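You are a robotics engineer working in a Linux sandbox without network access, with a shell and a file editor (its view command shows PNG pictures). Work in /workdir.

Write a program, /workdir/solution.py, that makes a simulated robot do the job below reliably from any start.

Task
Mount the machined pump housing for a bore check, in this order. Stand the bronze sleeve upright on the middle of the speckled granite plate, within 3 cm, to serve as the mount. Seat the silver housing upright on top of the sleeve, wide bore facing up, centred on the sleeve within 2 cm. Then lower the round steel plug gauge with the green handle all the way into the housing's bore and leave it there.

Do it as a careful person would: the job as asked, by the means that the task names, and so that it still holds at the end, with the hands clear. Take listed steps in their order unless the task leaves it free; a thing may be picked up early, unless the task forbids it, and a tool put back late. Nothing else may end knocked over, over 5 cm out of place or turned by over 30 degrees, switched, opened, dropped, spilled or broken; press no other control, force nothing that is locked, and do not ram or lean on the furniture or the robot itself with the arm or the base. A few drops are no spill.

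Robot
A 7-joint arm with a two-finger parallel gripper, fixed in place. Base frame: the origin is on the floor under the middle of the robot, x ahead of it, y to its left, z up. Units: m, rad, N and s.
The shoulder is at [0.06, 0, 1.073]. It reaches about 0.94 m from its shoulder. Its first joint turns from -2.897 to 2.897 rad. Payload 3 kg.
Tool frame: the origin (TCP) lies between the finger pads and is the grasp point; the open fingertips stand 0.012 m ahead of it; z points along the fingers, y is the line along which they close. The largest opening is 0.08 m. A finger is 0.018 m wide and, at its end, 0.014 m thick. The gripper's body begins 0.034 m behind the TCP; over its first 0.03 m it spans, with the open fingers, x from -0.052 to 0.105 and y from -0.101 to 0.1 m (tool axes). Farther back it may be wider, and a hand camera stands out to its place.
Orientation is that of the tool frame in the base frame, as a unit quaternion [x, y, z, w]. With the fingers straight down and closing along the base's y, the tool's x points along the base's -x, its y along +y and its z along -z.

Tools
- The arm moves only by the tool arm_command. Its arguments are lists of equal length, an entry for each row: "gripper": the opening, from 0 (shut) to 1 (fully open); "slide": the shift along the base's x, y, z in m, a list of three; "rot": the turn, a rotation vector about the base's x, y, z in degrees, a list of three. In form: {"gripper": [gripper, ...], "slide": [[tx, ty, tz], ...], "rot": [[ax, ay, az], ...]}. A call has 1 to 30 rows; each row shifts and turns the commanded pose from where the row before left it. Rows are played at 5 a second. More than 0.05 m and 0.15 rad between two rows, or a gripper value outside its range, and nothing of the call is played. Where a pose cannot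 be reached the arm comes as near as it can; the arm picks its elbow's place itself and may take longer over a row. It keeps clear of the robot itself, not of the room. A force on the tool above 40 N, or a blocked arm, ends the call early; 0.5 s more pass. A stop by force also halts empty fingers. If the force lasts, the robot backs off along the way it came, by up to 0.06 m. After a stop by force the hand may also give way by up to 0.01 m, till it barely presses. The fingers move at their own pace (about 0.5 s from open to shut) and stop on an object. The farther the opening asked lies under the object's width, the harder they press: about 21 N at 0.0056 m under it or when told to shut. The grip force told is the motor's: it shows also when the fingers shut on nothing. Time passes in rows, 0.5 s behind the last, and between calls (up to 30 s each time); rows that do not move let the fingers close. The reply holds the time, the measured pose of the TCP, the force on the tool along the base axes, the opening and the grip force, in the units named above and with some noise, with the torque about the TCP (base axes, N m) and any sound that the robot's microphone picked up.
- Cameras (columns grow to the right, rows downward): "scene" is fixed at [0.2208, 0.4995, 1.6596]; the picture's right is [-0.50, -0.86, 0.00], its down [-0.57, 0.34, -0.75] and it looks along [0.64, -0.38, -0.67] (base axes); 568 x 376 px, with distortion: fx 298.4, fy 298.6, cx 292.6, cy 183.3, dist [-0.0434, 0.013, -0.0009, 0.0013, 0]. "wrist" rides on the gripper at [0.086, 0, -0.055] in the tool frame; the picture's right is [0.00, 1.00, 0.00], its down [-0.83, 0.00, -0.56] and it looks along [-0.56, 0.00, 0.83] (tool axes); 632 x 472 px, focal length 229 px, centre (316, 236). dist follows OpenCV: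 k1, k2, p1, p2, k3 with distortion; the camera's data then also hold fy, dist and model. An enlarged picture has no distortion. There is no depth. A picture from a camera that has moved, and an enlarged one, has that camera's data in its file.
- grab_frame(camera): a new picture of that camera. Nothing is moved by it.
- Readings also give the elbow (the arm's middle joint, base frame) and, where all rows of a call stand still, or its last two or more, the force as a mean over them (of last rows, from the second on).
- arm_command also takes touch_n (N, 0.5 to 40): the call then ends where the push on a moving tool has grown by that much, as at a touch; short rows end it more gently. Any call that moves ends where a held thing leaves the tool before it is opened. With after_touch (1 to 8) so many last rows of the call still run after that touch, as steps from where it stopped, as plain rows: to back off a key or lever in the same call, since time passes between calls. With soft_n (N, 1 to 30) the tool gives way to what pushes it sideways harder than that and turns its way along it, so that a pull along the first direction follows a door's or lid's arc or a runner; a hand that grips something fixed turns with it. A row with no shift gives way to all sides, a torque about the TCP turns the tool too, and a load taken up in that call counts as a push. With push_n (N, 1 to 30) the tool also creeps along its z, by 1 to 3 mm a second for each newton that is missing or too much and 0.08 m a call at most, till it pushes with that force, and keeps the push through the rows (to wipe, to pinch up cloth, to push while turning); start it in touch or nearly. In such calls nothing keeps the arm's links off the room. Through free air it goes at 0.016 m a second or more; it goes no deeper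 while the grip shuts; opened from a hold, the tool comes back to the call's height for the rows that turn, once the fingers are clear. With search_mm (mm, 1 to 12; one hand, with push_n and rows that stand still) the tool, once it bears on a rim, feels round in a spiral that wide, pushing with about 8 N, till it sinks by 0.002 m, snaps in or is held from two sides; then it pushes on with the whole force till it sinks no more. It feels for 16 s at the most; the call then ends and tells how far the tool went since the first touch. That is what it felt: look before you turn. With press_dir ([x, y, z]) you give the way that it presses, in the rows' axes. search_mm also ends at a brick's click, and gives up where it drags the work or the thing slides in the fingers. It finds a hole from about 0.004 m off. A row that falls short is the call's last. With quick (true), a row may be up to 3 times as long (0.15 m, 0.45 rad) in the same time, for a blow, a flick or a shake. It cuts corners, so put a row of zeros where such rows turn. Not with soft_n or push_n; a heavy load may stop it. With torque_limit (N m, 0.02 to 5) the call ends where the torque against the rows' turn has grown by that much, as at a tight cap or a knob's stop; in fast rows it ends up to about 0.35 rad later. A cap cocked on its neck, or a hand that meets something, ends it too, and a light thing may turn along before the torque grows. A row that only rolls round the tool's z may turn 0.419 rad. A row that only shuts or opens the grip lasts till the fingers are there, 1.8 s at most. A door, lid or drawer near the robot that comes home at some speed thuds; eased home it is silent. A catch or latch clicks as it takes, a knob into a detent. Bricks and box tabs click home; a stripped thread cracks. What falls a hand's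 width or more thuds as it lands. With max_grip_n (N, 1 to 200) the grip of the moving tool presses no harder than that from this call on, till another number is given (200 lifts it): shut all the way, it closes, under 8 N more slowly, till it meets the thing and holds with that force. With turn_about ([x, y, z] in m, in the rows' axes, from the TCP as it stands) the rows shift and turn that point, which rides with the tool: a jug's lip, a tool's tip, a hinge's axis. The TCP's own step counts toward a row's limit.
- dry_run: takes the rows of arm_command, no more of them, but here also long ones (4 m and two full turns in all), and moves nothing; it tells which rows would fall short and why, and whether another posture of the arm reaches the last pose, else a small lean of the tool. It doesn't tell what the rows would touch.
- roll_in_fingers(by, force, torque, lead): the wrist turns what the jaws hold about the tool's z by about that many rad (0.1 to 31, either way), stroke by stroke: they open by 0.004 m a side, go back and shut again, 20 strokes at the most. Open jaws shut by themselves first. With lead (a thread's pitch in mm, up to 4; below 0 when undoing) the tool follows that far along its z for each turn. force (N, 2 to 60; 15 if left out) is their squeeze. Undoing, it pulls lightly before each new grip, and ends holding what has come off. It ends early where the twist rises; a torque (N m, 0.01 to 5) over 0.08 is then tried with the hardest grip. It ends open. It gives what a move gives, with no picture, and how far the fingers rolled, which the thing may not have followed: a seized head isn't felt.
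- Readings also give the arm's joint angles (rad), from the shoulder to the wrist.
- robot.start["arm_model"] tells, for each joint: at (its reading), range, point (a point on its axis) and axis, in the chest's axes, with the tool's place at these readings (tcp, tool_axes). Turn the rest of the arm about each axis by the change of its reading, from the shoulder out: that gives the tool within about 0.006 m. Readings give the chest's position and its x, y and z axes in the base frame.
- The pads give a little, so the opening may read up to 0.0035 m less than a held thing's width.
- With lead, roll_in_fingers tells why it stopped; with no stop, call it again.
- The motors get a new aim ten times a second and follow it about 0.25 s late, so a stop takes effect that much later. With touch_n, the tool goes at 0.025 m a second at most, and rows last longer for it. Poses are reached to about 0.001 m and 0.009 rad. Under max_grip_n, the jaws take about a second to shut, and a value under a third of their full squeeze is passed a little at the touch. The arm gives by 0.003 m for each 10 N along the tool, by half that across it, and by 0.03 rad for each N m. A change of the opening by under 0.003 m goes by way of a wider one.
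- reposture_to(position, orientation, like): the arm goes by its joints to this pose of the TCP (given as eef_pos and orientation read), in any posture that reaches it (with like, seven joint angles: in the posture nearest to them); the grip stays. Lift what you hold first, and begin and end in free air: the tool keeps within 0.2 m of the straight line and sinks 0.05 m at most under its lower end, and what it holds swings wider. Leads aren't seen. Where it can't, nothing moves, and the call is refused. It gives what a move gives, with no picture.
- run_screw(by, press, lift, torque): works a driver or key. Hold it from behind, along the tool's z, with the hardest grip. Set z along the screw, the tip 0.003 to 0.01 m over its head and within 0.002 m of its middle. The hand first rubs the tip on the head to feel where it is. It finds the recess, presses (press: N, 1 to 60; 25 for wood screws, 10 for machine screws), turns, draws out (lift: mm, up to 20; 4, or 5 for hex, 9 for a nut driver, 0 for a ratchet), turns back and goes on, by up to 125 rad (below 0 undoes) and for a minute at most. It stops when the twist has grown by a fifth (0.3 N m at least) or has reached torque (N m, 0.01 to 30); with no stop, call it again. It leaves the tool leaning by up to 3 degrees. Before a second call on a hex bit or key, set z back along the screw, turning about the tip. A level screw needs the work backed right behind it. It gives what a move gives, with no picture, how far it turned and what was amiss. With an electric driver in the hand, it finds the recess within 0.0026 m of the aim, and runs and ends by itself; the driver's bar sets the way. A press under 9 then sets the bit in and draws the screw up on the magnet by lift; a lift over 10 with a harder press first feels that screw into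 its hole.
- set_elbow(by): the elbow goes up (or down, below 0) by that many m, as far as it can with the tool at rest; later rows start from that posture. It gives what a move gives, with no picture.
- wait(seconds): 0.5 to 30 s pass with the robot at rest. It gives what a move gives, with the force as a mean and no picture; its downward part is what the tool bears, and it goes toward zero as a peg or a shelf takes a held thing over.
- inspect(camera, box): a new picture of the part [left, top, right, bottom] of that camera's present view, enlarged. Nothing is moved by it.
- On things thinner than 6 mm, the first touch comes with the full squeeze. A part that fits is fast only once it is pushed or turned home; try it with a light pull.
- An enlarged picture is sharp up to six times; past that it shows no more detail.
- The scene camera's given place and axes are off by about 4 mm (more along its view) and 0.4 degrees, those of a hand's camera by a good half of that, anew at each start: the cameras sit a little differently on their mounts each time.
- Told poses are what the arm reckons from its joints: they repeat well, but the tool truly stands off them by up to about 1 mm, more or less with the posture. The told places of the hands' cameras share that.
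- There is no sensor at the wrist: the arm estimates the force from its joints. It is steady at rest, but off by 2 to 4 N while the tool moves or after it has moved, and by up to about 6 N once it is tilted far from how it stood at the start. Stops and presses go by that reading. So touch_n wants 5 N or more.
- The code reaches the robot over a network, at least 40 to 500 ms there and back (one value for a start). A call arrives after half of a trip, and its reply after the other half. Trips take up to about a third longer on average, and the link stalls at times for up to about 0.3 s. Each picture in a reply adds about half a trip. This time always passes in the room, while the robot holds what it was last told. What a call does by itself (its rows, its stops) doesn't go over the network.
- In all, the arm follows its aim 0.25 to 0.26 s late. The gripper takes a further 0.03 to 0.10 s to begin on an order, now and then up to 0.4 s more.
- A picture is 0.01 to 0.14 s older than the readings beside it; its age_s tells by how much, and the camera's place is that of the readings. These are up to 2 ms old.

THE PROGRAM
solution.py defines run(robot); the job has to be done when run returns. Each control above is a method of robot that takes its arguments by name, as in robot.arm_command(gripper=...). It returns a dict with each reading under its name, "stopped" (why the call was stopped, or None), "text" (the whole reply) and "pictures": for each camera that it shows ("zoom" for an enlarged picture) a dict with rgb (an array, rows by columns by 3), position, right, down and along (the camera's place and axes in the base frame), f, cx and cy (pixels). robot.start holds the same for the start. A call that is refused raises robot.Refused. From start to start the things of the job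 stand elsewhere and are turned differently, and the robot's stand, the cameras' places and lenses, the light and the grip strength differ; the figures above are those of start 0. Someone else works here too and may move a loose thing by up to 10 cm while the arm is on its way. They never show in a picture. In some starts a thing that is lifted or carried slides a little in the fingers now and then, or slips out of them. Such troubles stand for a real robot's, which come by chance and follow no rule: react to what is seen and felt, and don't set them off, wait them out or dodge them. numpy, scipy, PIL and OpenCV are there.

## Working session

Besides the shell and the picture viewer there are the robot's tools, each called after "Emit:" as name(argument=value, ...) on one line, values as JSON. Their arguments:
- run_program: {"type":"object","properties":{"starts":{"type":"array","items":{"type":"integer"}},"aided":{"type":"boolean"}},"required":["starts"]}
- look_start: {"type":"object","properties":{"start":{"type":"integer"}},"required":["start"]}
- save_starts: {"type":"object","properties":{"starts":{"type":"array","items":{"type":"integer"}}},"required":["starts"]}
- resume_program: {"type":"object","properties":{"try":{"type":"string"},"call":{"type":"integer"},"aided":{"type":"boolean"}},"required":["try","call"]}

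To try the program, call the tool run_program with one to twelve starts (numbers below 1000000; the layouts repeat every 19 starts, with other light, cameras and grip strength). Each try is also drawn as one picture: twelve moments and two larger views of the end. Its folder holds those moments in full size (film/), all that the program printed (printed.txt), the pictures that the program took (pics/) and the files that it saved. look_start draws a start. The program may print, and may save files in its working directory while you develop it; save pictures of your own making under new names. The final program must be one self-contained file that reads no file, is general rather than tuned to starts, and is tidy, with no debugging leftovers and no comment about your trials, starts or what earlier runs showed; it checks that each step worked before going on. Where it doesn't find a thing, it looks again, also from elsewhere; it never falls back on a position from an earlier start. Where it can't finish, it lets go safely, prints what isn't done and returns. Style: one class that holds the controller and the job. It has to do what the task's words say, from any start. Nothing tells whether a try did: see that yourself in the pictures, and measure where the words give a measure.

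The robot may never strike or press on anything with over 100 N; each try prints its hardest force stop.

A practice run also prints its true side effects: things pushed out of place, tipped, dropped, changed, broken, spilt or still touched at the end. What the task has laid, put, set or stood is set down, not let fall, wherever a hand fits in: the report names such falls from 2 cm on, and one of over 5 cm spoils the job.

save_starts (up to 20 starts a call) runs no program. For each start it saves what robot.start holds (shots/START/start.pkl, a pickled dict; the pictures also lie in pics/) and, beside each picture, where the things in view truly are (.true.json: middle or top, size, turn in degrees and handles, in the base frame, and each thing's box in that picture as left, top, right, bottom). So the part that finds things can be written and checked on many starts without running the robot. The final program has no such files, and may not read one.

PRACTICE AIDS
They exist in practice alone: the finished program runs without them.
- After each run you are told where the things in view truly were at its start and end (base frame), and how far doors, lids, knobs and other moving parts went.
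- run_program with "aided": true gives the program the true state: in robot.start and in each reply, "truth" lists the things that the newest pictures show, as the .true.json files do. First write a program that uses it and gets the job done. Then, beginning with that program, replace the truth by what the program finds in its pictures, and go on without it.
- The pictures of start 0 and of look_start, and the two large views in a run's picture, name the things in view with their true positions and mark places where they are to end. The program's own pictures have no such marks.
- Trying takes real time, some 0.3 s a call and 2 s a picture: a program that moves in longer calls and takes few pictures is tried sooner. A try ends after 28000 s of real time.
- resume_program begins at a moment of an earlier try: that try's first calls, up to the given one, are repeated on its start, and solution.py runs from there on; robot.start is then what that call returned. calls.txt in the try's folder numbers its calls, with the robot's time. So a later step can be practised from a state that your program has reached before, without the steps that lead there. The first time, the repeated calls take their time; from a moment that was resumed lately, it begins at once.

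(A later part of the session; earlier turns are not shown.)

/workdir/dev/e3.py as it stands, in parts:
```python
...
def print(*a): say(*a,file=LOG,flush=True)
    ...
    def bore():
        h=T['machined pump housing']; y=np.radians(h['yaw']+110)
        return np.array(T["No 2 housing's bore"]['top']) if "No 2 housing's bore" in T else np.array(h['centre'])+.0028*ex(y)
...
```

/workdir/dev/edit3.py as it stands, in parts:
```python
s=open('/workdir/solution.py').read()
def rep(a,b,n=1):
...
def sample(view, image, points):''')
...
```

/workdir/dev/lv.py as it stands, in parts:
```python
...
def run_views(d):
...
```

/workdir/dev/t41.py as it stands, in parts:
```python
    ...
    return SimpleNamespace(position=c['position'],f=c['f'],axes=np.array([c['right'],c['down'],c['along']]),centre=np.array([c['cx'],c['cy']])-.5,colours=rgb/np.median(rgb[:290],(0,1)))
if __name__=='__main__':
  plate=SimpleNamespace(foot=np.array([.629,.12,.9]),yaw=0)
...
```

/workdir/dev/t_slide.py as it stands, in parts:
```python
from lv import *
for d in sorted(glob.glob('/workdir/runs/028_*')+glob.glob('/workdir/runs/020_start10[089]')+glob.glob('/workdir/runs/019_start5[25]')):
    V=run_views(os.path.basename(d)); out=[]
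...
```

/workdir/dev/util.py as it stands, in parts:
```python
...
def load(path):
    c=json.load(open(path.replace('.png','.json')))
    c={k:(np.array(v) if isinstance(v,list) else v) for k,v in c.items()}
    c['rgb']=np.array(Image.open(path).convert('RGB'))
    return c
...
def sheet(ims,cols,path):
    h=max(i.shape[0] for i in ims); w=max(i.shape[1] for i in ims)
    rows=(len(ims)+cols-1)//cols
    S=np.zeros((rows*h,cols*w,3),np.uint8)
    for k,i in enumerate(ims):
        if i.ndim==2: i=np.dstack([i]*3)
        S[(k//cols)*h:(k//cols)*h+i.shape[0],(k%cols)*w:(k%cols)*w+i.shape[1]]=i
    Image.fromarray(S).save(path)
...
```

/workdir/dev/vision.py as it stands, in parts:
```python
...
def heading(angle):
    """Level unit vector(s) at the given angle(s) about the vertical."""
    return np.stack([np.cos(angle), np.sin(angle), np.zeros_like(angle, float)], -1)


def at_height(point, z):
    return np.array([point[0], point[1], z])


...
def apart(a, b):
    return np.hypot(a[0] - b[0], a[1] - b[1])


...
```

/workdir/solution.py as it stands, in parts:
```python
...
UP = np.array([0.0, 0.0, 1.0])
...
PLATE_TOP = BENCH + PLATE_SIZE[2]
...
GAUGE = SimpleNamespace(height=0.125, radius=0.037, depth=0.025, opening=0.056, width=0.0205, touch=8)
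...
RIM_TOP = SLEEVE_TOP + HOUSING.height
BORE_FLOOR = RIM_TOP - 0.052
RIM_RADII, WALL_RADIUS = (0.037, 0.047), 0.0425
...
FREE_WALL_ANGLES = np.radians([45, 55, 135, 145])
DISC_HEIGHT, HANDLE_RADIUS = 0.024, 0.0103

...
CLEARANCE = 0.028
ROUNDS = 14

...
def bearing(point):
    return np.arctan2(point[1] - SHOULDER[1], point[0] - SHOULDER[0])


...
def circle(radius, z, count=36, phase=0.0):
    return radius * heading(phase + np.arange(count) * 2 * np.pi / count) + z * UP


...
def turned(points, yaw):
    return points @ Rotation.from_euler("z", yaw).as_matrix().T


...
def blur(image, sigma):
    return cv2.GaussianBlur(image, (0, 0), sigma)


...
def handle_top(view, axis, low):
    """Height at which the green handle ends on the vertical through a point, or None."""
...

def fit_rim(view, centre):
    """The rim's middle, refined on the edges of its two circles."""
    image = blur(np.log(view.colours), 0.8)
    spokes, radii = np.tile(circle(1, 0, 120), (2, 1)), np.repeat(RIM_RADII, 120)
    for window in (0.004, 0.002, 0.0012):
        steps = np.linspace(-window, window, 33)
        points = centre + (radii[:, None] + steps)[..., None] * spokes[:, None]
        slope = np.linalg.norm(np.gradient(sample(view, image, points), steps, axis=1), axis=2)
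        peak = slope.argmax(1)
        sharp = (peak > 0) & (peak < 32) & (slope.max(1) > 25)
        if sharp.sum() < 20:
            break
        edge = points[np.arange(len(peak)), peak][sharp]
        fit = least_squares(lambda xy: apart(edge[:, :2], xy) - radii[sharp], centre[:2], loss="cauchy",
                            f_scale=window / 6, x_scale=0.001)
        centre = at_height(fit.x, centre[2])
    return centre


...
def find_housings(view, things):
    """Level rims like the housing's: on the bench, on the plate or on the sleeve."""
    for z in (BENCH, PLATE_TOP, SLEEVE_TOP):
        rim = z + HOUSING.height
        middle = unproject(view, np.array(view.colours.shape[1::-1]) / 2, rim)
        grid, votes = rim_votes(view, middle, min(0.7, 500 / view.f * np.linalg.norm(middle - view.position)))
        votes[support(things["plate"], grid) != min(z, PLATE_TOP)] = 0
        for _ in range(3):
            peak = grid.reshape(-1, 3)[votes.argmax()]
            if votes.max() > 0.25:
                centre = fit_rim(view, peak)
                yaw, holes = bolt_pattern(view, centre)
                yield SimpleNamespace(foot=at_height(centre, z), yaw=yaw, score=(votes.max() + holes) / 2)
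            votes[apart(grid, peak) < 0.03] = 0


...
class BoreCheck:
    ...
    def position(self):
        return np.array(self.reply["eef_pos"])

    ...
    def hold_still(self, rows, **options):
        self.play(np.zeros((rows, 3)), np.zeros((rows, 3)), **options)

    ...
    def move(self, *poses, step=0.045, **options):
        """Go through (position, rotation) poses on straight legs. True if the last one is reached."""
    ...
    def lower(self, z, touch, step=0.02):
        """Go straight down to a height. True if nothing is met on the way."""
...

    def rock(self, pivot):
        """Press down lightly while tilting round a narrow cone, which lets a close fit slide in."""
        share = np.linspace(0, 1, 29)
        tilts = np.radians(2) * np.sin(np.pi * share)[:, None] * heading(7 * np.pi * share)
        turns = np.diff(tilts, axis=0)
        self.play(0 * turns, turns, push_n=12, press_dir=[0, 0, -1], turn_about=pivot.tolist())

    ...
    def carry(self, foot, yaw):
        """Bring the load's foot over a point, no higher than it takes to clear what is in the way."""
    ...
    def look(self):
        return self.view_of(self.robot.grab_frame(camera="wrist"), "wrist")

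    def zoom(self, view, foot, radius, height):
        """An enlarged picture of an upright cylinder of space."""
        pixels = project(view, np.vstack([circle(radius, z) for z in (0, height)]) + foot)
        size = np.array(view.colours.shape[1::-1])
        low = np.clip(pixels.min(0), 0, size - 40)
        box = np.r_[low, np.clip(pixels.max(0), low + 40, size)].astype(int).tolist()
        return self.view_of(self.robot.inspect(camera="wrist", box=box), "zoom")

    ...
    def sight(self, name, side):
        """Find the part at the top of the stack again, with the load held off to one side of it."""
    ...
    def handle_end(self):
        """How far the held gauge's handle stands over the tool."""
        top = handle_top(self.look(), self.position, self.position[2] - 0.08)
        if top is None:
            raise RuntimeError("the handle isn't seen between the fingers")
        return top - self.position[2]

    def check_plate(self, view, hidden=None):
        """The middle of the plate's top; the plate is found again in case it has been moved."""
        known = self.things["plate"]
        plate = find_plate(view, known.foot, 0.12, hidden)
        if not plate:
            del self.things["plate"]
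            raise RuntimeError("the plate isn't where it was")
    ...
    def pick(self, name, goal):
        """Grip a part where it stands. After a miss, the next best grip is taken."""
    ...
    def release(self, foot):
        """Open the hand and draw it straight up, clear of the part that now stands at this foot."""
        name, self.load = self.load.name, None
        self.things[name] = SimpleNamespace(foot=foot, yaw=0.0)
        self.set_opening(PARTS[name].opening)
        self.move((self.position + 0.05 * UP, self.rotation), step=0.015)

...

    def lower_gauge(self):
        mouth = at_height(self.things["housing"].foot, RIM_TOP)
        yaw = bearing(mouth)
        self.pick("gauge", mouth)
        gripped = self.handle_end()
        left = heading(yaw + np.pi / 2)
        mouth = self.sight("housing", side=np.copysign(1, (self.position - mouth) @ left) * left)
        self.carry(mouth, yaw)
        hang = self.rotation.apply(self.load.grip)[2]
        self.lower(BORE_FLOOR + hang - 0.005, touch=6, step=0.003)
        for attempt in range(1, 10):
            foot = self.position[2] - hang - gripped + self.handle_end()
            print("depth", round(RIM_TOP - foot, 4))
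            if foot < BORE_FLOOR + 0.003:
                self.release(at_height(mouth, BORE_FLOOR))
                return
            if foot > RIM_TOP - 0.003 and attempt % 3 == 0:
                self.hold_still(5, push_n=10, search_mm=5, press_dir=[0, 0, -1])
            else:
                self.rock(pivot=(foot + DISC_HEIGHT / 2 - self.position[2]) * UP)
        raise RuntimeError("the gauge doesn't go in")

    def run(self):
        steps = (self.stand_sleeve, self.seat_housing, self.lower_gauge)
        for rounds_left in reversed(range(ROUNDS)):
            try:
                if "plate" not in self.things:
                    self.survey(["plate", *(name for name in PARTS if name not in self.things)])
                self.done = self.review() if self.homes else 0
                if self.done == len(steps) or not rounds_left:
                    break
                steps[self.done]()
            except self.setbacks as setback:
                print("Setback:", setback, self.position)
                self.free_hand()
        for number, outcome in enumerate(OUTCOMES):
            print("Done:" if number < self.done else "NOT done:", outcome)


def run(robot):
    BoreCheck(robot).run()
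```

```bash
cd /workdir && cat > dev/edit4.py <<'E'
s=open('/workdir/solution.py').read()
def rep(a,b,n=1):
    global s
    assert s.count(a)==n,(a,s.count(a))
    s=s.replace(a,b)
rep('ROUNDS = 14','ROUNDS = 20')
rep('''        for attempt in range(1, 10):
            foot = self.position[2] - hang - gripped + self.handle_end()
            print("depth", round(RIM_TOP - foot, 4))
            if foot < BORE_FLOOR + 0.003:
''','''        foot = RIM_TOP
        for attempt in range(1, 11):
            before, foot = foot, self.position[2] - hang - gripped + self.handle_end()
            print(round(1000 * (RIM_TOP - foot)), end=" ")
            if foot < BORE_FLOOR + 0.0012 or max(before, foot) < BORE_FLOOR + 0.003:
''')
open('/workdir/solution.py','w').write(s)
E
python3 dev/edit4.py && python3 -c "import solution"
```

```text
(no output)
```

Emit:
run_program(starts=[200,201,202,203,204,205,206,207,208,209,210,211])

```text
start 200: the program ran to its end; ended at 140 s after 95 calls; force stops 0; side effects: none; picture: runs/029_start200/film.png
truly, at the start (base frame, m): bronze sleeve middle [0.638, 0.41, 0.927], turned -93.0 degrees; granite surface plate middle [0.716, 0.166, 0.925], turned 155.0 degrees; machined pump housing middle [0.527, 0.648, 0.944], turned 166.0 degrees; plug gauge middle [0.463, 0.359, 0.962], turned -32.0 degrees; No 2 housing's bore top [0.527, 0.645, 0.934], turned -170.0 degrees; blotted card middle [0.212, 0.566, 0.9], its own corners [[0.14, 0.584, 0.9], [0.23, 0.494, 0.9], [0.284, 0.548, 0.9], [0.194, 0.637, 0.9]], 100% lying open
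truly, at the end (base frame, m): bronze sleeve middle [0.718, 0.166, 0.977], turned -115.0 degrees; granite surface plate middle [0.716, 0.166, 0.925], turned 155.0 degrees; machined pump housing middle [0.72, 0.167, 1.048], turned 140.0 degrees; plug gauge middle [0.719, 0.164, 1.102], turned -54.0 degrees
truly, parts that move: parts scale tare button slides from 0 (shut) to 2 (open) mm: -0 at the start, -0 to -0 on the way, -0 at the end
Setback: the housing slipped out of the fingers [0.6353 0.4401 1.0154]
14 49 53 Done: the sleeve stands on the middle of the plate
Done: the housing is seated on the sleeve
Done: the gauge is all the way in the bore

start 201: the program ran to its end; ended at 155 s after 86 calls; force stops 0; side effects: none; picture: runs/029_start201/film.png
truly, at the start (base frame, m): bronze sleeve middle [0.393, 0.354, 0.927], turned -81.0 degrees; granite surface plate middle [0.8, 0.361, 0.925], turned 82.0 degrees; machined pump housing middle [0.462, 0.667, 0.944], turned 58.0 degrees; plug gauge middle [0.527, 0.494, 0.962], turned 155.0 degrees; No 2 housing's bore top [0.459, 0.668, 0.934], turned 82.0 degrees
truly, at the end (base frame, m): bronze sleeve middle [0.797, 0.356, 0.977], turned -102.0 degrees; granite surface plate middle [0.8, 0.361, 0.925], turned 82.0 degrees; machined pump housing middle [0.8, 0.358, 1.048], turned 65.0 degrees; plug gauge middle [0.797, 0.358, 1.102], turned 138.0 degrees; No 2 housing's bore top [0.797, 0.358, 1.038], turned 89.0 degrees
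truly, parts that move: parts scale tare button slides from 0 (shut) to 2 (open) mm: -0 at the start, -0 to -0 on the way, -0 at the end
Setback: the gauge slipped out of the fingers [0.5791 0.4797 1.0791]
17 52 Done: the sleeve stands on the middle of the plate
Done: the housing is seated on the sleeve
Done: the gauge is all the way in the bore

start 202: the program ran to its end; ended at 120 s after 74 calls; force stops 0; side effects: none; picture: runs/029_start202/film.png
truly, at the start (base frame, m): bronze sleeve middle [0.433, 0.274, 0.927], turned 1.0 degrees; granite surface plate middle [0.658, 0.176, 0.925], turned -137.0 degrees; machined pump housing middle [0.507, 0.407, 0.944], turned -137.0 degrees; plug gauge middle [0.415, 0.575, 0.962], turned 50.0 degrees; No 2 housing's bore top [0.509, 0.406, 0.934], turned -113.0 degrees; blotted card middle [0.177, 0.601, 0.9], its own corners [[0.105, 0.619, 0.9], [0.195, 0.529, 0.9], [0.249, 0.583, 0.9], [0.159, 0.673, 0.9]], 100% lying open; parts scale tare button middle [0.091, 0.692, 0.919], slid to -0.0 (shut 0.0, open 0.002); parts scale middle [0.112, 0.791, 0.909], turned -45.0 degrees
truly, at the end (base frame, m): bronze sleeve middle [0.658, 0.176, 0.977], turned -19.0 degrees; granite surface plate middle [0.658, 0.176, 0.925], turned -137.0 degrees; machined pump housing middle [0.655, 0.175, 1.048], turned -125.0 degrees; plug gauge middle [0.658, 0.174, 1.102], turned -7.0 degrees; No 2 housing's bore top [0.658, 0.174, 1.038], turned -101.0 degrees
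truly, parts that move: parts scale tare button slides from 0 (shut) to 2 (open) mm: -0 at the start, -0 to -0 on the way, -0 at the end
9 17 52 Done: the sleeve stands on the middle of the plate
Done: the housing is seated on the sleeve
Done: the gauge is all the way in the bore

start 203: the program ran to its end; ended at 124 s after 76 calls; force stops 0; side effects: none; picture: runs/029_start203/film.png
truly, at the start (base frame, m): bronze sleeve middle [0.324, 0.581, 0.927], turned -102.0 degrees; granite surface plate middle [0.724, 0.264, 0.925], turned -72.0 degrees; machined pump housing middle [0.451, 0.443, 0.944], turned 141.0 degrees; plug gauge middle [0.373, 0.73, 0.962], turned 150.0 degrees; No 2 housing's bore top [0.45, 0.441, 0.934], turned 165.0 degrees
truly, at the end (base frame, m): bronze sleeve middle [0.721, 0.261, 0.977], turned -131.0 degrees; granite surface plate middle [0.724, 0.264, 0.925], turned -72.0 degrees; machined pump housing middle [0.718, 0.262, 1.048], turned 151.0 degrees; plug gauge middle [0.718, 0.259, 1.102], turned 88.0 degrees
truly, parts that move: parts scale tare button slides from 0 (shut) to 2 (open) mm: -0 at the start, -0 to -0 on the way, -0 at the end
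9 26 53 Done: the sleeve stands on the middle of the plate
Done: the housing is seated on the sleeve
Done: the gauge is all the way in the bore

start 204: the program ran to its end; ended at 200 s after 135 calls; force stops 0; side effects: none; picture: runs/029_start204/film.png
truly, at the start (base frame, m): bronze sleeve middle [0.461, 0.28, 0.927], turned 19.0 degrees; granite surface plate middle [0.75, 0.276, 0.925], turned -26.0 degrees; machined pump housing middle [0.48, 0.697, 0.944], turned -70.0 degrees; plug gauge middle [0.345, 0.624, 0.962], turned -132.0 degrees; parts scale tare button middle [0.103, 0.704, 0.919], slid to -0.0 (shut 0.0, open 0.002); blotted card middle [0.212, 0.636, 0.9], its own corners [[0.14, 0.654, 0.9], [0.23, 0.565, 0.9], [0.284, 0.618, 0.9], [0.194, 0.708, 0.9]], 100% lying open
truly, at the end (base frame, m): bronze sleeve middle [0.752, 0.279, 0.977], turned 6.0 degrees; granite surface plate middle [0.75, 0.276, 0.925], turned -26.0 degrees; machined pump housing middle [0.754, 0.279, 1.048], turned -115.0 degrees; plug gauge middle [0.757, 0.279, 1.102], turned 179.0 degrees
truly, parts that move: parts scale tare button slides from 0 (shut) to 2 (open) mm: -0 at the start, -0 to -0 on the way, -0 at the end
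Setback: the gauge slipped out of the fingers [0.4716 0.5297 1.0483]
Setback: the gauge slipped out of the fingers [0.4866 0.5239 1.0485]
Setback: the gauge slipped out of the fingers [0.4801 0.5308 1.0468]
Setback: the gauge slipped out of the fingers [0.4926 0.5196 1.0489]
0 0 1 53 Done: the sleeve stands on the middle of the plate
Done: the housing is seated on the sleeve
Done: the gauge is all the way in the bore

start 205: the program ran to its end; ended at 125 s after 70 calls; force stops 0; side effects: none; picture: runs/029_start205/film.png
truly, at the start (base frame, m): bronze sleeve middle [0.391, 0.346, 0.927], turned -130.0 degrees; granite surface plate middle [0.721, 0.264, 0.925], turned -163.0 degrees; machined pump housing middle [0.379, 0.666, 0.944], turned 162.0 degrees; plug gauge middle [0.32, 0.472, 0.962], turned 25.0 degrees; blotted card middle [0.177, 0.601, 0.9], its own corners [[0.105, 0.619, 0.9], [0.195, 0.529, 0.9], [0.249, 0.583, 0.9], [0.159, 0.673, 0.9]], 100% lying open
truly, at the end (base frame, m): bronze sleeve middle [0.719, 0.267, 0.977], turned -154.0 degrees; granite surface plate middle [0.721, 0.264, 0.925], turned -163.0 degrees; machined pump housing middle [0.722, 0.269, 1.048], turned 148.0 degrees; plug gauge middle [0.721, 0.266, 1.102], turned -1.0 degrees
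truly, parts that move: parts scale tare button slides from 0 (shut) to 2 (open) mm: -0 at the start, -0 to -0 on the way, -0 at the end
52 Done: the sleeve stands on the middle of the plate
Done: the housing is seated on the sleeve
Done: the gauge is all the way in the bore

start 206: the program ran to its end; ended at 119 s after 75 calls; force stops 0; side effects: none; picture: runs/029_start206/film.png
truly, at the start (base frame, m): bronze sleeve middle [0.134, 0.462, 0.927], turned -49.0 degrees; granite surface plate middle [0.493, 0.435, 0.925], turned -46.0 degrees; machined pump housing middle [0.448, 0.701, 0.944], turned 54.0 degrees; plug gauge middle [0.153, 0.728, 0.962], turned -18.0 degrees; No 2 housing's bore top [0.445, 0.702, 0.934], turned 78.0 degrees
truly, at the end (base frame, m): bronze sleeve middle [0.492, 0.437, 0.977], turned -85.0 degrees; granite surface plate middle [0.493, 0.435, 0.925], turned -46.0 degrees; machined pump housing middle [0.492, 0.434, 1.048], turned 0.0 degrees; plug gauge middle [0.491, 0.437, 1.102], turned -68.0 degrees; No 2 housing's bore top [0.491, 0.437, 1.038], turned 24.0 degrees
truly, parts that move: parts scale tare button slides from 0 (shut) to 2 (open) mm: -0 at the start, -0 to -0 on the way, -0 at the end
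9 20 46 52 Done: the sleeve stands on the middle of the plate
Done: the housing is seated on the sleeve
Done: the gauge is all the way in the bore

start 207: the program ran to its end; ended at 131 s after 74 calls; force stops 0; side effects: none; picture: runs/029_start207/film.png
truly, at the start (base frame, m): bronze sleeve middle [0.554, 0.406, 0.927], turned 67.0 degrees; granite surface plate middle [0.747, 0.233, 0.925], turned -52.0 degrees; machined pump housing middle [0.605, 0.555, 0.944], turned -32.0 degrees; plug gauge middle [0.435, 0.45, 0.962], turned -1.0 degrees; No 2 housing's bore top [0.606, 0.558, 0.934], turned -8.0 degrees; blotted card middle [0.177, 0.601, 0.9], its own corners [[0.105, 0.619, 0.9], [0.195, 0.529, 0.9], [0.248, 0.583, 0.9], [0.159, 0.673, 0.9]], 100% lying open; parts scale tare button middle [0.074, 0.675, 0.919], slid to -0.0 (shut 0.0, open 0.002)
truly, at the end (base frame, m): bronze sleeve middle [0.741, 0.236, 0.977], turned 16.0 degrees; granite surface plate middle [0.747, 0.233, 0.925], turned -52.0 degrees; machined pump housing middle [0.741, 0.237, 1.048], turned -33.0 degrees; plug gauge middle [0.741, 0.24, 1.102], turned -50.0 degrees
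truly, parts that move: parts scale tare button slides from 0 (shut) to 2 (open) mm: -0 at the start, -0 to -0 on the way, -0 at the end
0 16 39 51 Done: the sleeve stands on the middle of the plate
Done: the housing is seated on the sleeve
Done: the gauge is all the way in the bore

start 208: the program ran to its end; ended at 127 s after 70 calls; force stops 0; side effects: none; picture: runs/029_start208/film.png
truly, at the start (base frame, m): bronze sleeve middle [0.447, 0.29, 0.927], turned -163.0 degrees; granite surface plate middle [0.718, 0.341, 0.925], turned -159.0 degrees; machined pump housing middle [0.548, 0.583, 0.944], turned -11.0 degrees; plug gauge middle [0.36, 0.542, 0.962], turned 33.0 degrees; No 2 housing's bore top [0.547, 0.585, 0.934], turned 13.0 degrees
truly, at the end (base frame, m): bronze sleeve middle [0.719, 0.338, 0.977], turned -173.0 degrees; granite surface plate middle [0.718, 0.341, 0.925], turned -159.0 degrees; machined pump housing middle [0.717, 0.336, 1.048], turned -25.0 degrees; plug gauge middle [0.718, 0.339, 1.102], turned 4.0 degrees
truly, parts that move: parts scale tare button slides from 0 (shut) to 2 (open) mm: -0 at the start, -0 to -0 on the way, -0 at the end
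10 29 52 Done: the sleeve stands on the middle of the plate
Done: the housing is seated on the sleeve
Done: the gauge is all the way in the bore

start 209: the program ran to its end; ended at 140 s after 86 calls; force stops 0; side effects: none; picture: runs/029_start209/film.png
truly, at the start (base frame, m): bronze sleeve middle [0.512, -0.065, 0.927], turned 178.0 degrees; granite surface plate middle [0.793, -0.259, 0.925], turned -119.0 degrees; machined pump housing middle [0.841, 0.024, 0.944], turned -73.0 degrees; plug gauge middle [0.698, 0.247, 0.962], turned -26.0 degrees
truly, at the end (base frame, m): bronze sleeve middle [0.791, -0.26, 0.977], turned 167.0 degrees; granite surface plate middle [0.793, -0.259, 0.925], turned -119.0 degrees; machined pump housing middle [0.789, -0.262, 1.048], turned -73.0 degrees; plug gauge middle [0.791, -0.26, 1.102], turned -87.0 degrees
truly, parts that move: parts scale tare button slides from 0 (shut) to 2 (open) mm: -0 at the start, -0 to -0 on the way, -0 at the end
Setback: the gauge slipped out of the fingers [0.7593 0.0164 1.0632]
52 Done: the sleeve stands on the middle of the plate
Done: the housing is seated on the sleeve
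Done: the gauge is all the way in the bore

start 210: the program ran to its end; ended at 744 s after 481 calls; force stops 2, the hardest at 40 N; side effects: none; picture: runs/029_start210/film.png
truly, at the start (base frame, m): bronze sleeve middle [0.525, -0.072, 0.927], turned -50.0 degrees; granite surface plate middle [0.773, -0.197, 0.925], turned 92.0 degrees; machined pump housing middle [0.893, 0.146, 0.944], turned -65.0 degrees; plug gauge middle [0.641, 0.186, 0.962], turned 169.0 degrees; blotted card middle [0.6, 0.3, 0.9], its own corners [[0.562, 0.363, 0.9], [0.562, 0.237, 0.9], [0.638, 0.236, 0.9], [0.638, 0.363, 0.9]], 100% lying open; parts scale tare button middle [0.639, 0.458, 0.919], slid to -0.0 (shut 0.0, open 0.002)
truly, at the end (base frame, m): bronze sleeve middle [0.776, -0.201, 0.977], turned -58.0 degrees; granite surface plate middle [0.773, -0.197, 0.925], turned 92.0 degrees; machined pump housing middle [0.683, 0.079, 0.944], turned -47.0 degrees; plug gauge middle [0.684, 0.083, 1.042], turned 161.0 degrees
truly, parts that move: parts scale tare button slides from 0 (shut) to 2 (open) mm: -0 at the start, -0 to -0 on the way, -0 at the end
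0 0 -1 5 6 7 7 11 17 30 Setback: the gauge doesn't go in [ 0.7828 -0.1978  1.1396]
Setback while freeing the hand: the arm was held up with the gauge
Setback while freeing the hand: the arm was held up with the gauge
Setback: no proper grip on the gauge [0.7458 0.0926 0.9999]
Setback: no clear view of the housing [0.6492 0.0779 1.098 ]
Setback: no clear view of the housing [0.6498 0.0778 1.0981]
Setback: no clear view of the housing [0.6495 0.0775 1.0973]
Setback: no clear view of the housing [0.6491 0.0777 1.097 ]
Setback: no clear view of the housing [0.6501 0.0767 1.0971]
Setback: no clear view of the housing [0.65   0.0779 1.0966]
Setback: no clear view of the housing [0.6497 0.077  1.0971]
Setback: no clear view of the housing [0.6492 0.0777 1.0977]
Setback: no clear view of the housing [0.6496 0.0782 1.0976]
Setback: no clear view of the housing [0.6492 0.078  1.0976]
Setback: no clear view of the housing [0.6501 0.0773 1.0975]
Setback: no clear view of the housing [0.6492 0.077  1.0973]
Setback: no clear view of the housing [0.6489 0.0771 1.0968]
Setback: no clear view of the housing [0.6501 0.0772 1.0969]
Setback: no clear view of the housing [0.6497 0.0785 1.0967]
Done: the sleeve stands on the middle of the plate
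NOT done: the housing is seated on the sleeve
NOT done: the gauge is all the way in the bore

start 211: the program ran to its end; ended at 151 s after 108 calls; force stops 0; side effects: none; picture: runs/029_start211/film.png
truly, at the start (base frame, m): bronze sleeve middle [0.44, 0.398, 0.927], turned -48.0 degrees; granite surface plate middle [0.672, 0.257, 0.925], turned 22.0 degrees; machined pump housing middle [0.583, 0.575, 0.944], turned -54.0 degrees; plug gauge middle [0.36, 0.658, 0.962], turned 117.0 degrees; No 2 housing's bore top [0.585, 0.578, 0.934], turned -30.0 degrees; blotted card middle [0.177, 0.601, 0.9], its own corners [[0.105, 0.619, 0.9], [0.195, 0.529, 0.9], [0.248, 0.583, 0.9], [0.159, 0.673, 0.9]], 100% lying open
truly, at the end (base frame, m): bronze sleeve middle [0.672, 0.254, 0.977], turned -72.0 degrees; granite surface plate middle [0.672, 0.257, 0.925], turned 22.0 degrees; machined pump housing middle [0.669, 0.253, 1.048], turned -111.0 degrees; plug gauge middle [0.672, 0.253, 1.102], turned 90.0 degrees
truly, parts that move: parts scale tare button slides from 0 (shut) to 2 (open) mm: -0 at the start, -0 to -0 on the way, -0 at the end
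Setback: the gauge slipped out of the fingers [0.3923 0.6178 1.05  ]
Setback: the gauge slipped out of the fingers [0.4385 0.5577 1.0487]
52 Done: the sleeve stands on the middle of the plate
Done: the housing is seated on the sleeve
Done: the gauge is all the way in the bore
```

```bash
cd /workdir/dev && awk '{printf "%s:%s:%s ",$1,$2,substr($4,1,3)}' ../runs/029_start210/calls.txt | cut -c 560-1200; cat > t210.py <<'E'
from lv import *
V=run_views('029_start210'); ims=[]
for n,v in V.items():
    if v.cam=='wrist' and 1.13<v.tcp[2]<1.2 and apart(v.tcp,[.776,-.2,0])<.03:
        print(n,v.tcp,v.R.as_euler('ZYX',degrees=True)); ims.append(v.rgb[40:440,216:416])
sheet(ims,5,'/workdir/dev/o.png')
E
python3 t210.py
```

```text
 49:81.8:ins 50:85.2:arm 51:85.4:gra 52:85.9:ins 53:88.3:arm 54:89.3:arm 55:89.8:gra 56:90.9:arm 57:93.8:arm 58:95.6:arm 59:95.9:gra 60:102.1:arm 61:102.4:gra 62:103.3:ins 63:107.0:arm 64:110.2:arm 65:111.5:arm 66:111.7:gra 67:118.2:arm 68:118.4:gra 69:125.0:arm 70:125.2:gra 71:142.3:arm 72:142.6:gra 73:149.1:arm 74:149.4:gra 75:155.9:arm 76:156.2:gra 77:162.6:arm 78:162.9:gra 79:169.3:arm 80:169.6:gra 81:176.2:arm 82:176.4:gra 83:182.9:arm 84:183.2:gra 85:189.6:arm 86:196.0:arm 87:197.6:arm 88:198.9:arm 89:200.4:arm 90:202.1:arm 91:203.4:arm 92:206.4:arm 93:206.7:gra 94:207.2:ins 95:210.1:arm 96:210.4:gra 97:210.8:ins 98:212.6:arm 9
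83 [ 0.7755 -0.2006  1.1912] [ 164.0218   16.4202 -179.9287]
86 [ 0.776  -0.2002  1.1907] [ 163.6171   16.3533 -179.9016]
89 [ 0.7753 -0.2003  1.1909] [163.1129  16.4219 179.9509]
92 [ 0.7819 -0.1987  1.1853] [ 163.3002   16.8359 -178.5274]
94 [ 0.7832 -0.1985  1.1843] [ 162.7692   17.2912 -178.7023]
97 [ 0.7833 -0.1978  1.1835] [ 162.4632   17.4529 -178.5182]
99 [ 0.7827 -0.1979  1.1827] [ 162.0659   17.4324 -178.7264]
102 [ 0.7832 -0.1978  1.1793] [ 161.9358   17.308  -178.9273]
104 [ 0.7833 -0.1977  1.173 ] [ 161.2195   17.4339 -179.1227]
107 [ 0.7833 -0.1971  1.16  ] [ 161.1254   17.3862 -178.8817]
```

View /workdir/dev/o.png

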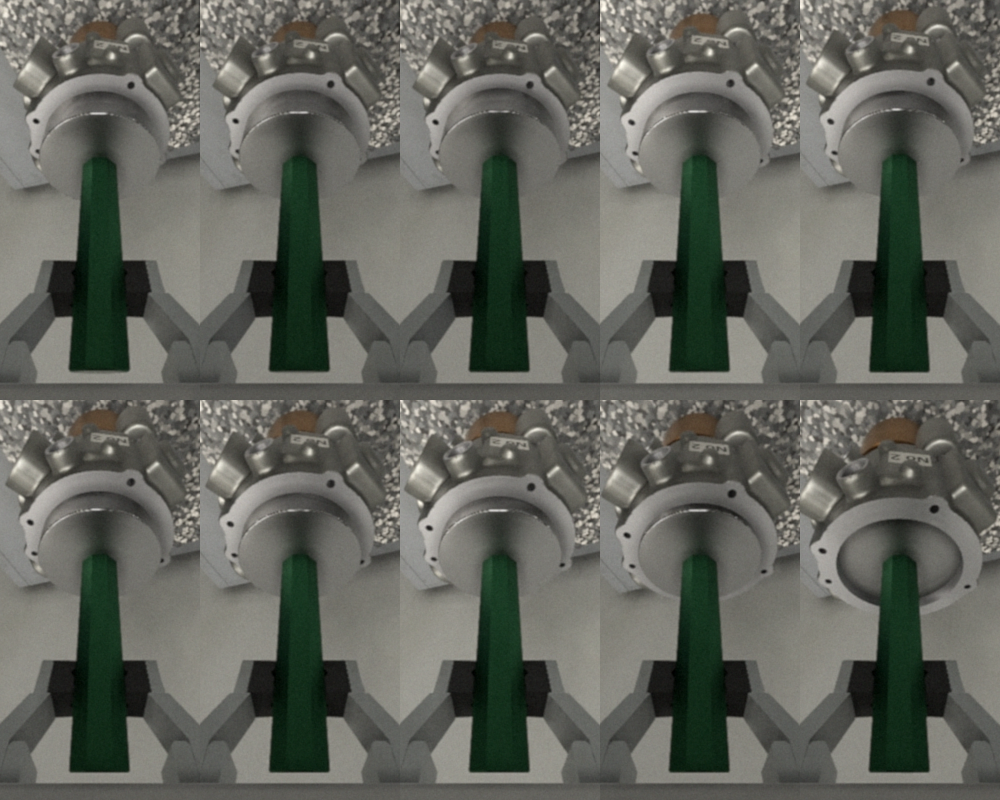

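```bash
cd /workdir/dev && cat > t_disc.py <<'E'
from lv import *
import re,pickle
np.set_printoptions(suppress=True,precision=1,floatmode='fixed',sign=' ')
def fit_circles(view, centre, radii, arc, windows=(0.004, 0.002, 0.0012)):
    image = blur(np.log(view.colours), 0.8)
    toward=np.arctan2(*(view.position-centre)[1::-1])
    spokes = np.tile(heading(toward+np.linspace(-arc,arc,120,endpoint=False)/2), (len(radii), 1)); radii=np.repeat(radii, 120)
    for window in windows:
        steps = np.linspace(-window, window, 33)
        points = centre + (radii[:, None] + steps)[..., None] * spokes[:, None]
        slope = np.linalg.norm(np.gradient(sample(view, image, points), steps, axis=1), axis=2)
        peak = slope.argmax(1)
        sharp = (peak > 0) & (peak < 32) & (slope.max(1) > 25)
        if sharp.sum() < 20: break
        edge = points[np.arange(len(peak)), peak][sharp]
        fit = least_squares(lambda xy: apart(edge[:, :2], xy) - radii[sharp], centre[:2], loss="cauchy", f_scale=window / 6, x_scale=0.001)
        centre = at_height(fit.x, centre[2])
    return centre
if __name__=='__main__':
  for d in sorted(glob.glob('/workdir/runs/028_*')+glob.glob('/workdir/runs/029_*')):
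    V=run_views(os.path.basename(d)); out=[]
    for n,v in V.items():
        if v.cam!='wrist' or not 1.176<v.tcp[2]<1.195: continue
        t=handle_top(v,v.tcp,v.tcp[2]-.08)
        if not t: continue
        foot=t+.0013-GAUGE.height
        y1=v.R.apply([0,1,0]); yaw=np.arctan2(-y1[0],y1[1])
        rim=fit_circles(v,at_height(v.tcp,RIM_TOP),RIM_RADII[1:],3.8)
        disc=fit_circles(v,at_height(v.tcp,foot+DISC_HEIGHT),[.0365],6.28)
        out.append(f'{(RIM_TOP-foot)*1000:3.0f}:{turned(disc-rim,-yaw)[:2]*1000}{turned(disc-v.tcp,-yaw)[:2]*1000}')
    if out: print(d[-8:],' '.join(out[:4]))
E
python3 t_disc.py
```

```text
start104   8:[ 0.1  0.7][-1.2  0.6]
start106   1:[-0.9  1.9][-1.2  1.2]   1:[-1.1  1.9][-1.3  0.8]   1:[-1.3  1.8][-1.6  1.3]   8:[ 0.1 -0.4][-0.5 -2.8]
start112   7:[ 0.4  0.3][ 0.8  0.5]
start114  11:[-1.2 -0.1][-1.6  0.6]
start115  11:[ 0.4  0.0][-0.2 -0.7]
start116   2:[ 0.1  0.4][-0.4  0.4]  11:[-0.1  0.5][-1.0  0.9]  13:[ 0.0  0.3][-0.9  0.7]
start118  10:[ 0.7  0.4][ 1.8 -0.1]
start125   1:[-0.7  1.8][-0.3 -0.1]   1:[-1.4  2.3][-0.5  0.7]   1:[-1.3  2.1][-0.4  0.6]
start126   0:[ 1.9  0.9][-0.0  0.2]   6:[ 0.7  0.8][-2.1 -0.1]
start200  14:[ 0.2  0.0][-1.4  0.3]
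start202   9:[-0.1  0.3][-1.1  0.7]
start203  10:[ 0.7  0.3][ 1.0  0.2]
start204  -0:[ 2.1 -0.9][ 0.7 -0.1]  -0:[ 1.5 -1.1][ 1.1 -0.5]   0:[ 1.7 -0.9][ 1.6 -0.3]
start206   9:[-0.1 -0.1][-0.5  0.0]
start207   3:[ 1.2  1.6][ 0.2  0.7]
start208  11:[ 0.7  0.4][-0.1 -0.2]
start210  -0:[-1.7 -0.5][-0.6  0.1]   0:[-1.7 -0.2][-1.3  0.2]   0:[-3.0 -0.4][-2.0  0.2]   6:[ 0.8  0.2][-1.1 -1.9]
```

```bash
cd /workdir && cat > dev/edit5.py <<'E'
s=open('/workdir/solution.py').read()
def rep(a,b,n=1):
    global s
    assert s.count(a)==n,(a,s.count(a))
    s=s.replace(a,b)
rep('''def fit_rim(view, centre):
    """The rim's middle, refined on the edges of its two circles."""
    image = blur(np.log(view.colours), 0.8)
    spokes, radii = np.tile(circle(1, 0, 120), (2, 1)), np.repeat(RIM_RADII, 120)
''','''def fit_circles(view, centre, radii, share=1.0):
    """The middle of level circular edges, refined on the share of them that faces the camera."""
    image = blur(np.log(view.colours), 0.8)
    x, y, _ = view.position - centre
    angles = np.arctan2(y, x) + share * np.linspace(-np.pi, np.pi, 120)
    spokes, radii = np.tile(heading(angles), (len(radii), 1)), np.repeat(radii, len(angles))
''')
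rep('centre = fit_rim(view, peak)','centre = fit_circles(view, peak, RIM_RADII)')
rep('DISC_HEIGHT, HANDLE_RADIUS = 0.024, 0.0103','DISC_RADIUS, DISC_HEIGHT, HANDLE_RADIUS = 0.0365, 0.024, 0.0103')
rep('''    def rock(self, pivot):
        """Press down lightly while tilting round a narrow cone, which lets a close fit slide in."""
        share = np.linspace(0, 1, 29)
        tilts = np.radians(2) * np.sin(np.pi * share)[:, None] * heading(7 * np.pi * share)
        turns = np.diff(tilts, axis=0)
''','''    def rock(self, pivot, upright, tilt):
        """Press down lightly while tilting round a narrow cone, which lets a close fit slide in."""
        share = np.linspace(0, 1, 29)
        cone = tilt * np.sin(np.pi * share)[:, None] * heading(7 * np.pi * share)
        turns = np.diff(cone, axis=0, prepend=[(self.rotation * upright.inv()).as_rotvec()])
''')
rep('''        """How far the held gauge's handle stands over the tool."""''','''        """The height at which the held gauge's handle ends."""''')
rep('''        return top - self.position[2]
''','''        return top

    def disc_error(self, mouth, foot):
        """How far the held gauge, with its foot at this height, is from being right over the bore."""
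        view = self.zoom(self.look(), mouth, 0.055, 0.03)
        disc = fit_circles(view, at_height(self.position, foot + DISC_HEIGHT), [DISC_RADIUS])
        return at_height(disc - fit_circles(view, mouth, RIM_RADII[1:], share=0.6), 0)
''')
a=s.index('    def lower_gauge(self'); b=s.index('    def run(self')
s=s[:a]+'''    def lower_gauge(self):
        mouth = at_height(self.things["housing"].foot, RIM_TOP)
        yaw = bearing(mouth)
        self.pick("gauge", mouth)
        length = self.handle_end() - self.load.origin[2]
        if self.load.origin[2] <= PLATE_TOP:
            left = heading(yaw + np.pi / 2)
            mouth = self.sight("housing", side=np.copysign(1, (self.position - mouth) @ left) * left)
            self.carry(mouth, yaw)
        upright, before = self.rotation, np.inf
        for attempt in range(16):
            foot = self.handle_end() - length
            print(round(1000 * (RIM_TOP - foot)), end=" ")
            if attempt and RIM_TOP - 0.016 < foot: print("e", (1000*turned(self.disc_error(mouth, foot), -yaw)[:2]).round(1), end=" ")
            if foot < BORE_FLOOR + 0.0012 or max(before, foot) < BORE_FLOOR + 0.003:
                break
            if foot < RIM_TOP - 0.002 or attempt % 2:
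                stuck = before - foot < 0.002
                self.rock((foot + DISC_HEIGHT / 2 - self.position[2]) * UP, upright, np.radians(3 if stuck else 2))
            elif attempt % 6 == 4:
                self.hold_still(5, push_n=10, search_mm=5, press_dir=[0, 0, -1])
            else:
                hang = self.position[2] - foot
                self.move((at_height(self.position, RIM_TOP + 0.005 + hang), upright), step=0.008)
                error = self.disc_error(mouth, self.position[2] - hang)
                print("aim", (1000*turned(error, -yaw)[:2]).round(1), end=" ")
                self.move((self.position - error, self.rotation))
                self.lower(BORE_FLOOR + hang - 0.005, touch=6, step=0.003)
            before = foot
        foot = self.handle_end() - length
        if foot > RIM_TOP - 0.005:
            raise RuntimeError("the gauge doesn't go in")
        self.release(at_height(mouth, foot))

'''+s[b:]
open('/workdir/solution.py','w').write(s)
E
python3 dev/edit5.py && python3 -c "import solution"
```

```text
(no output)
```

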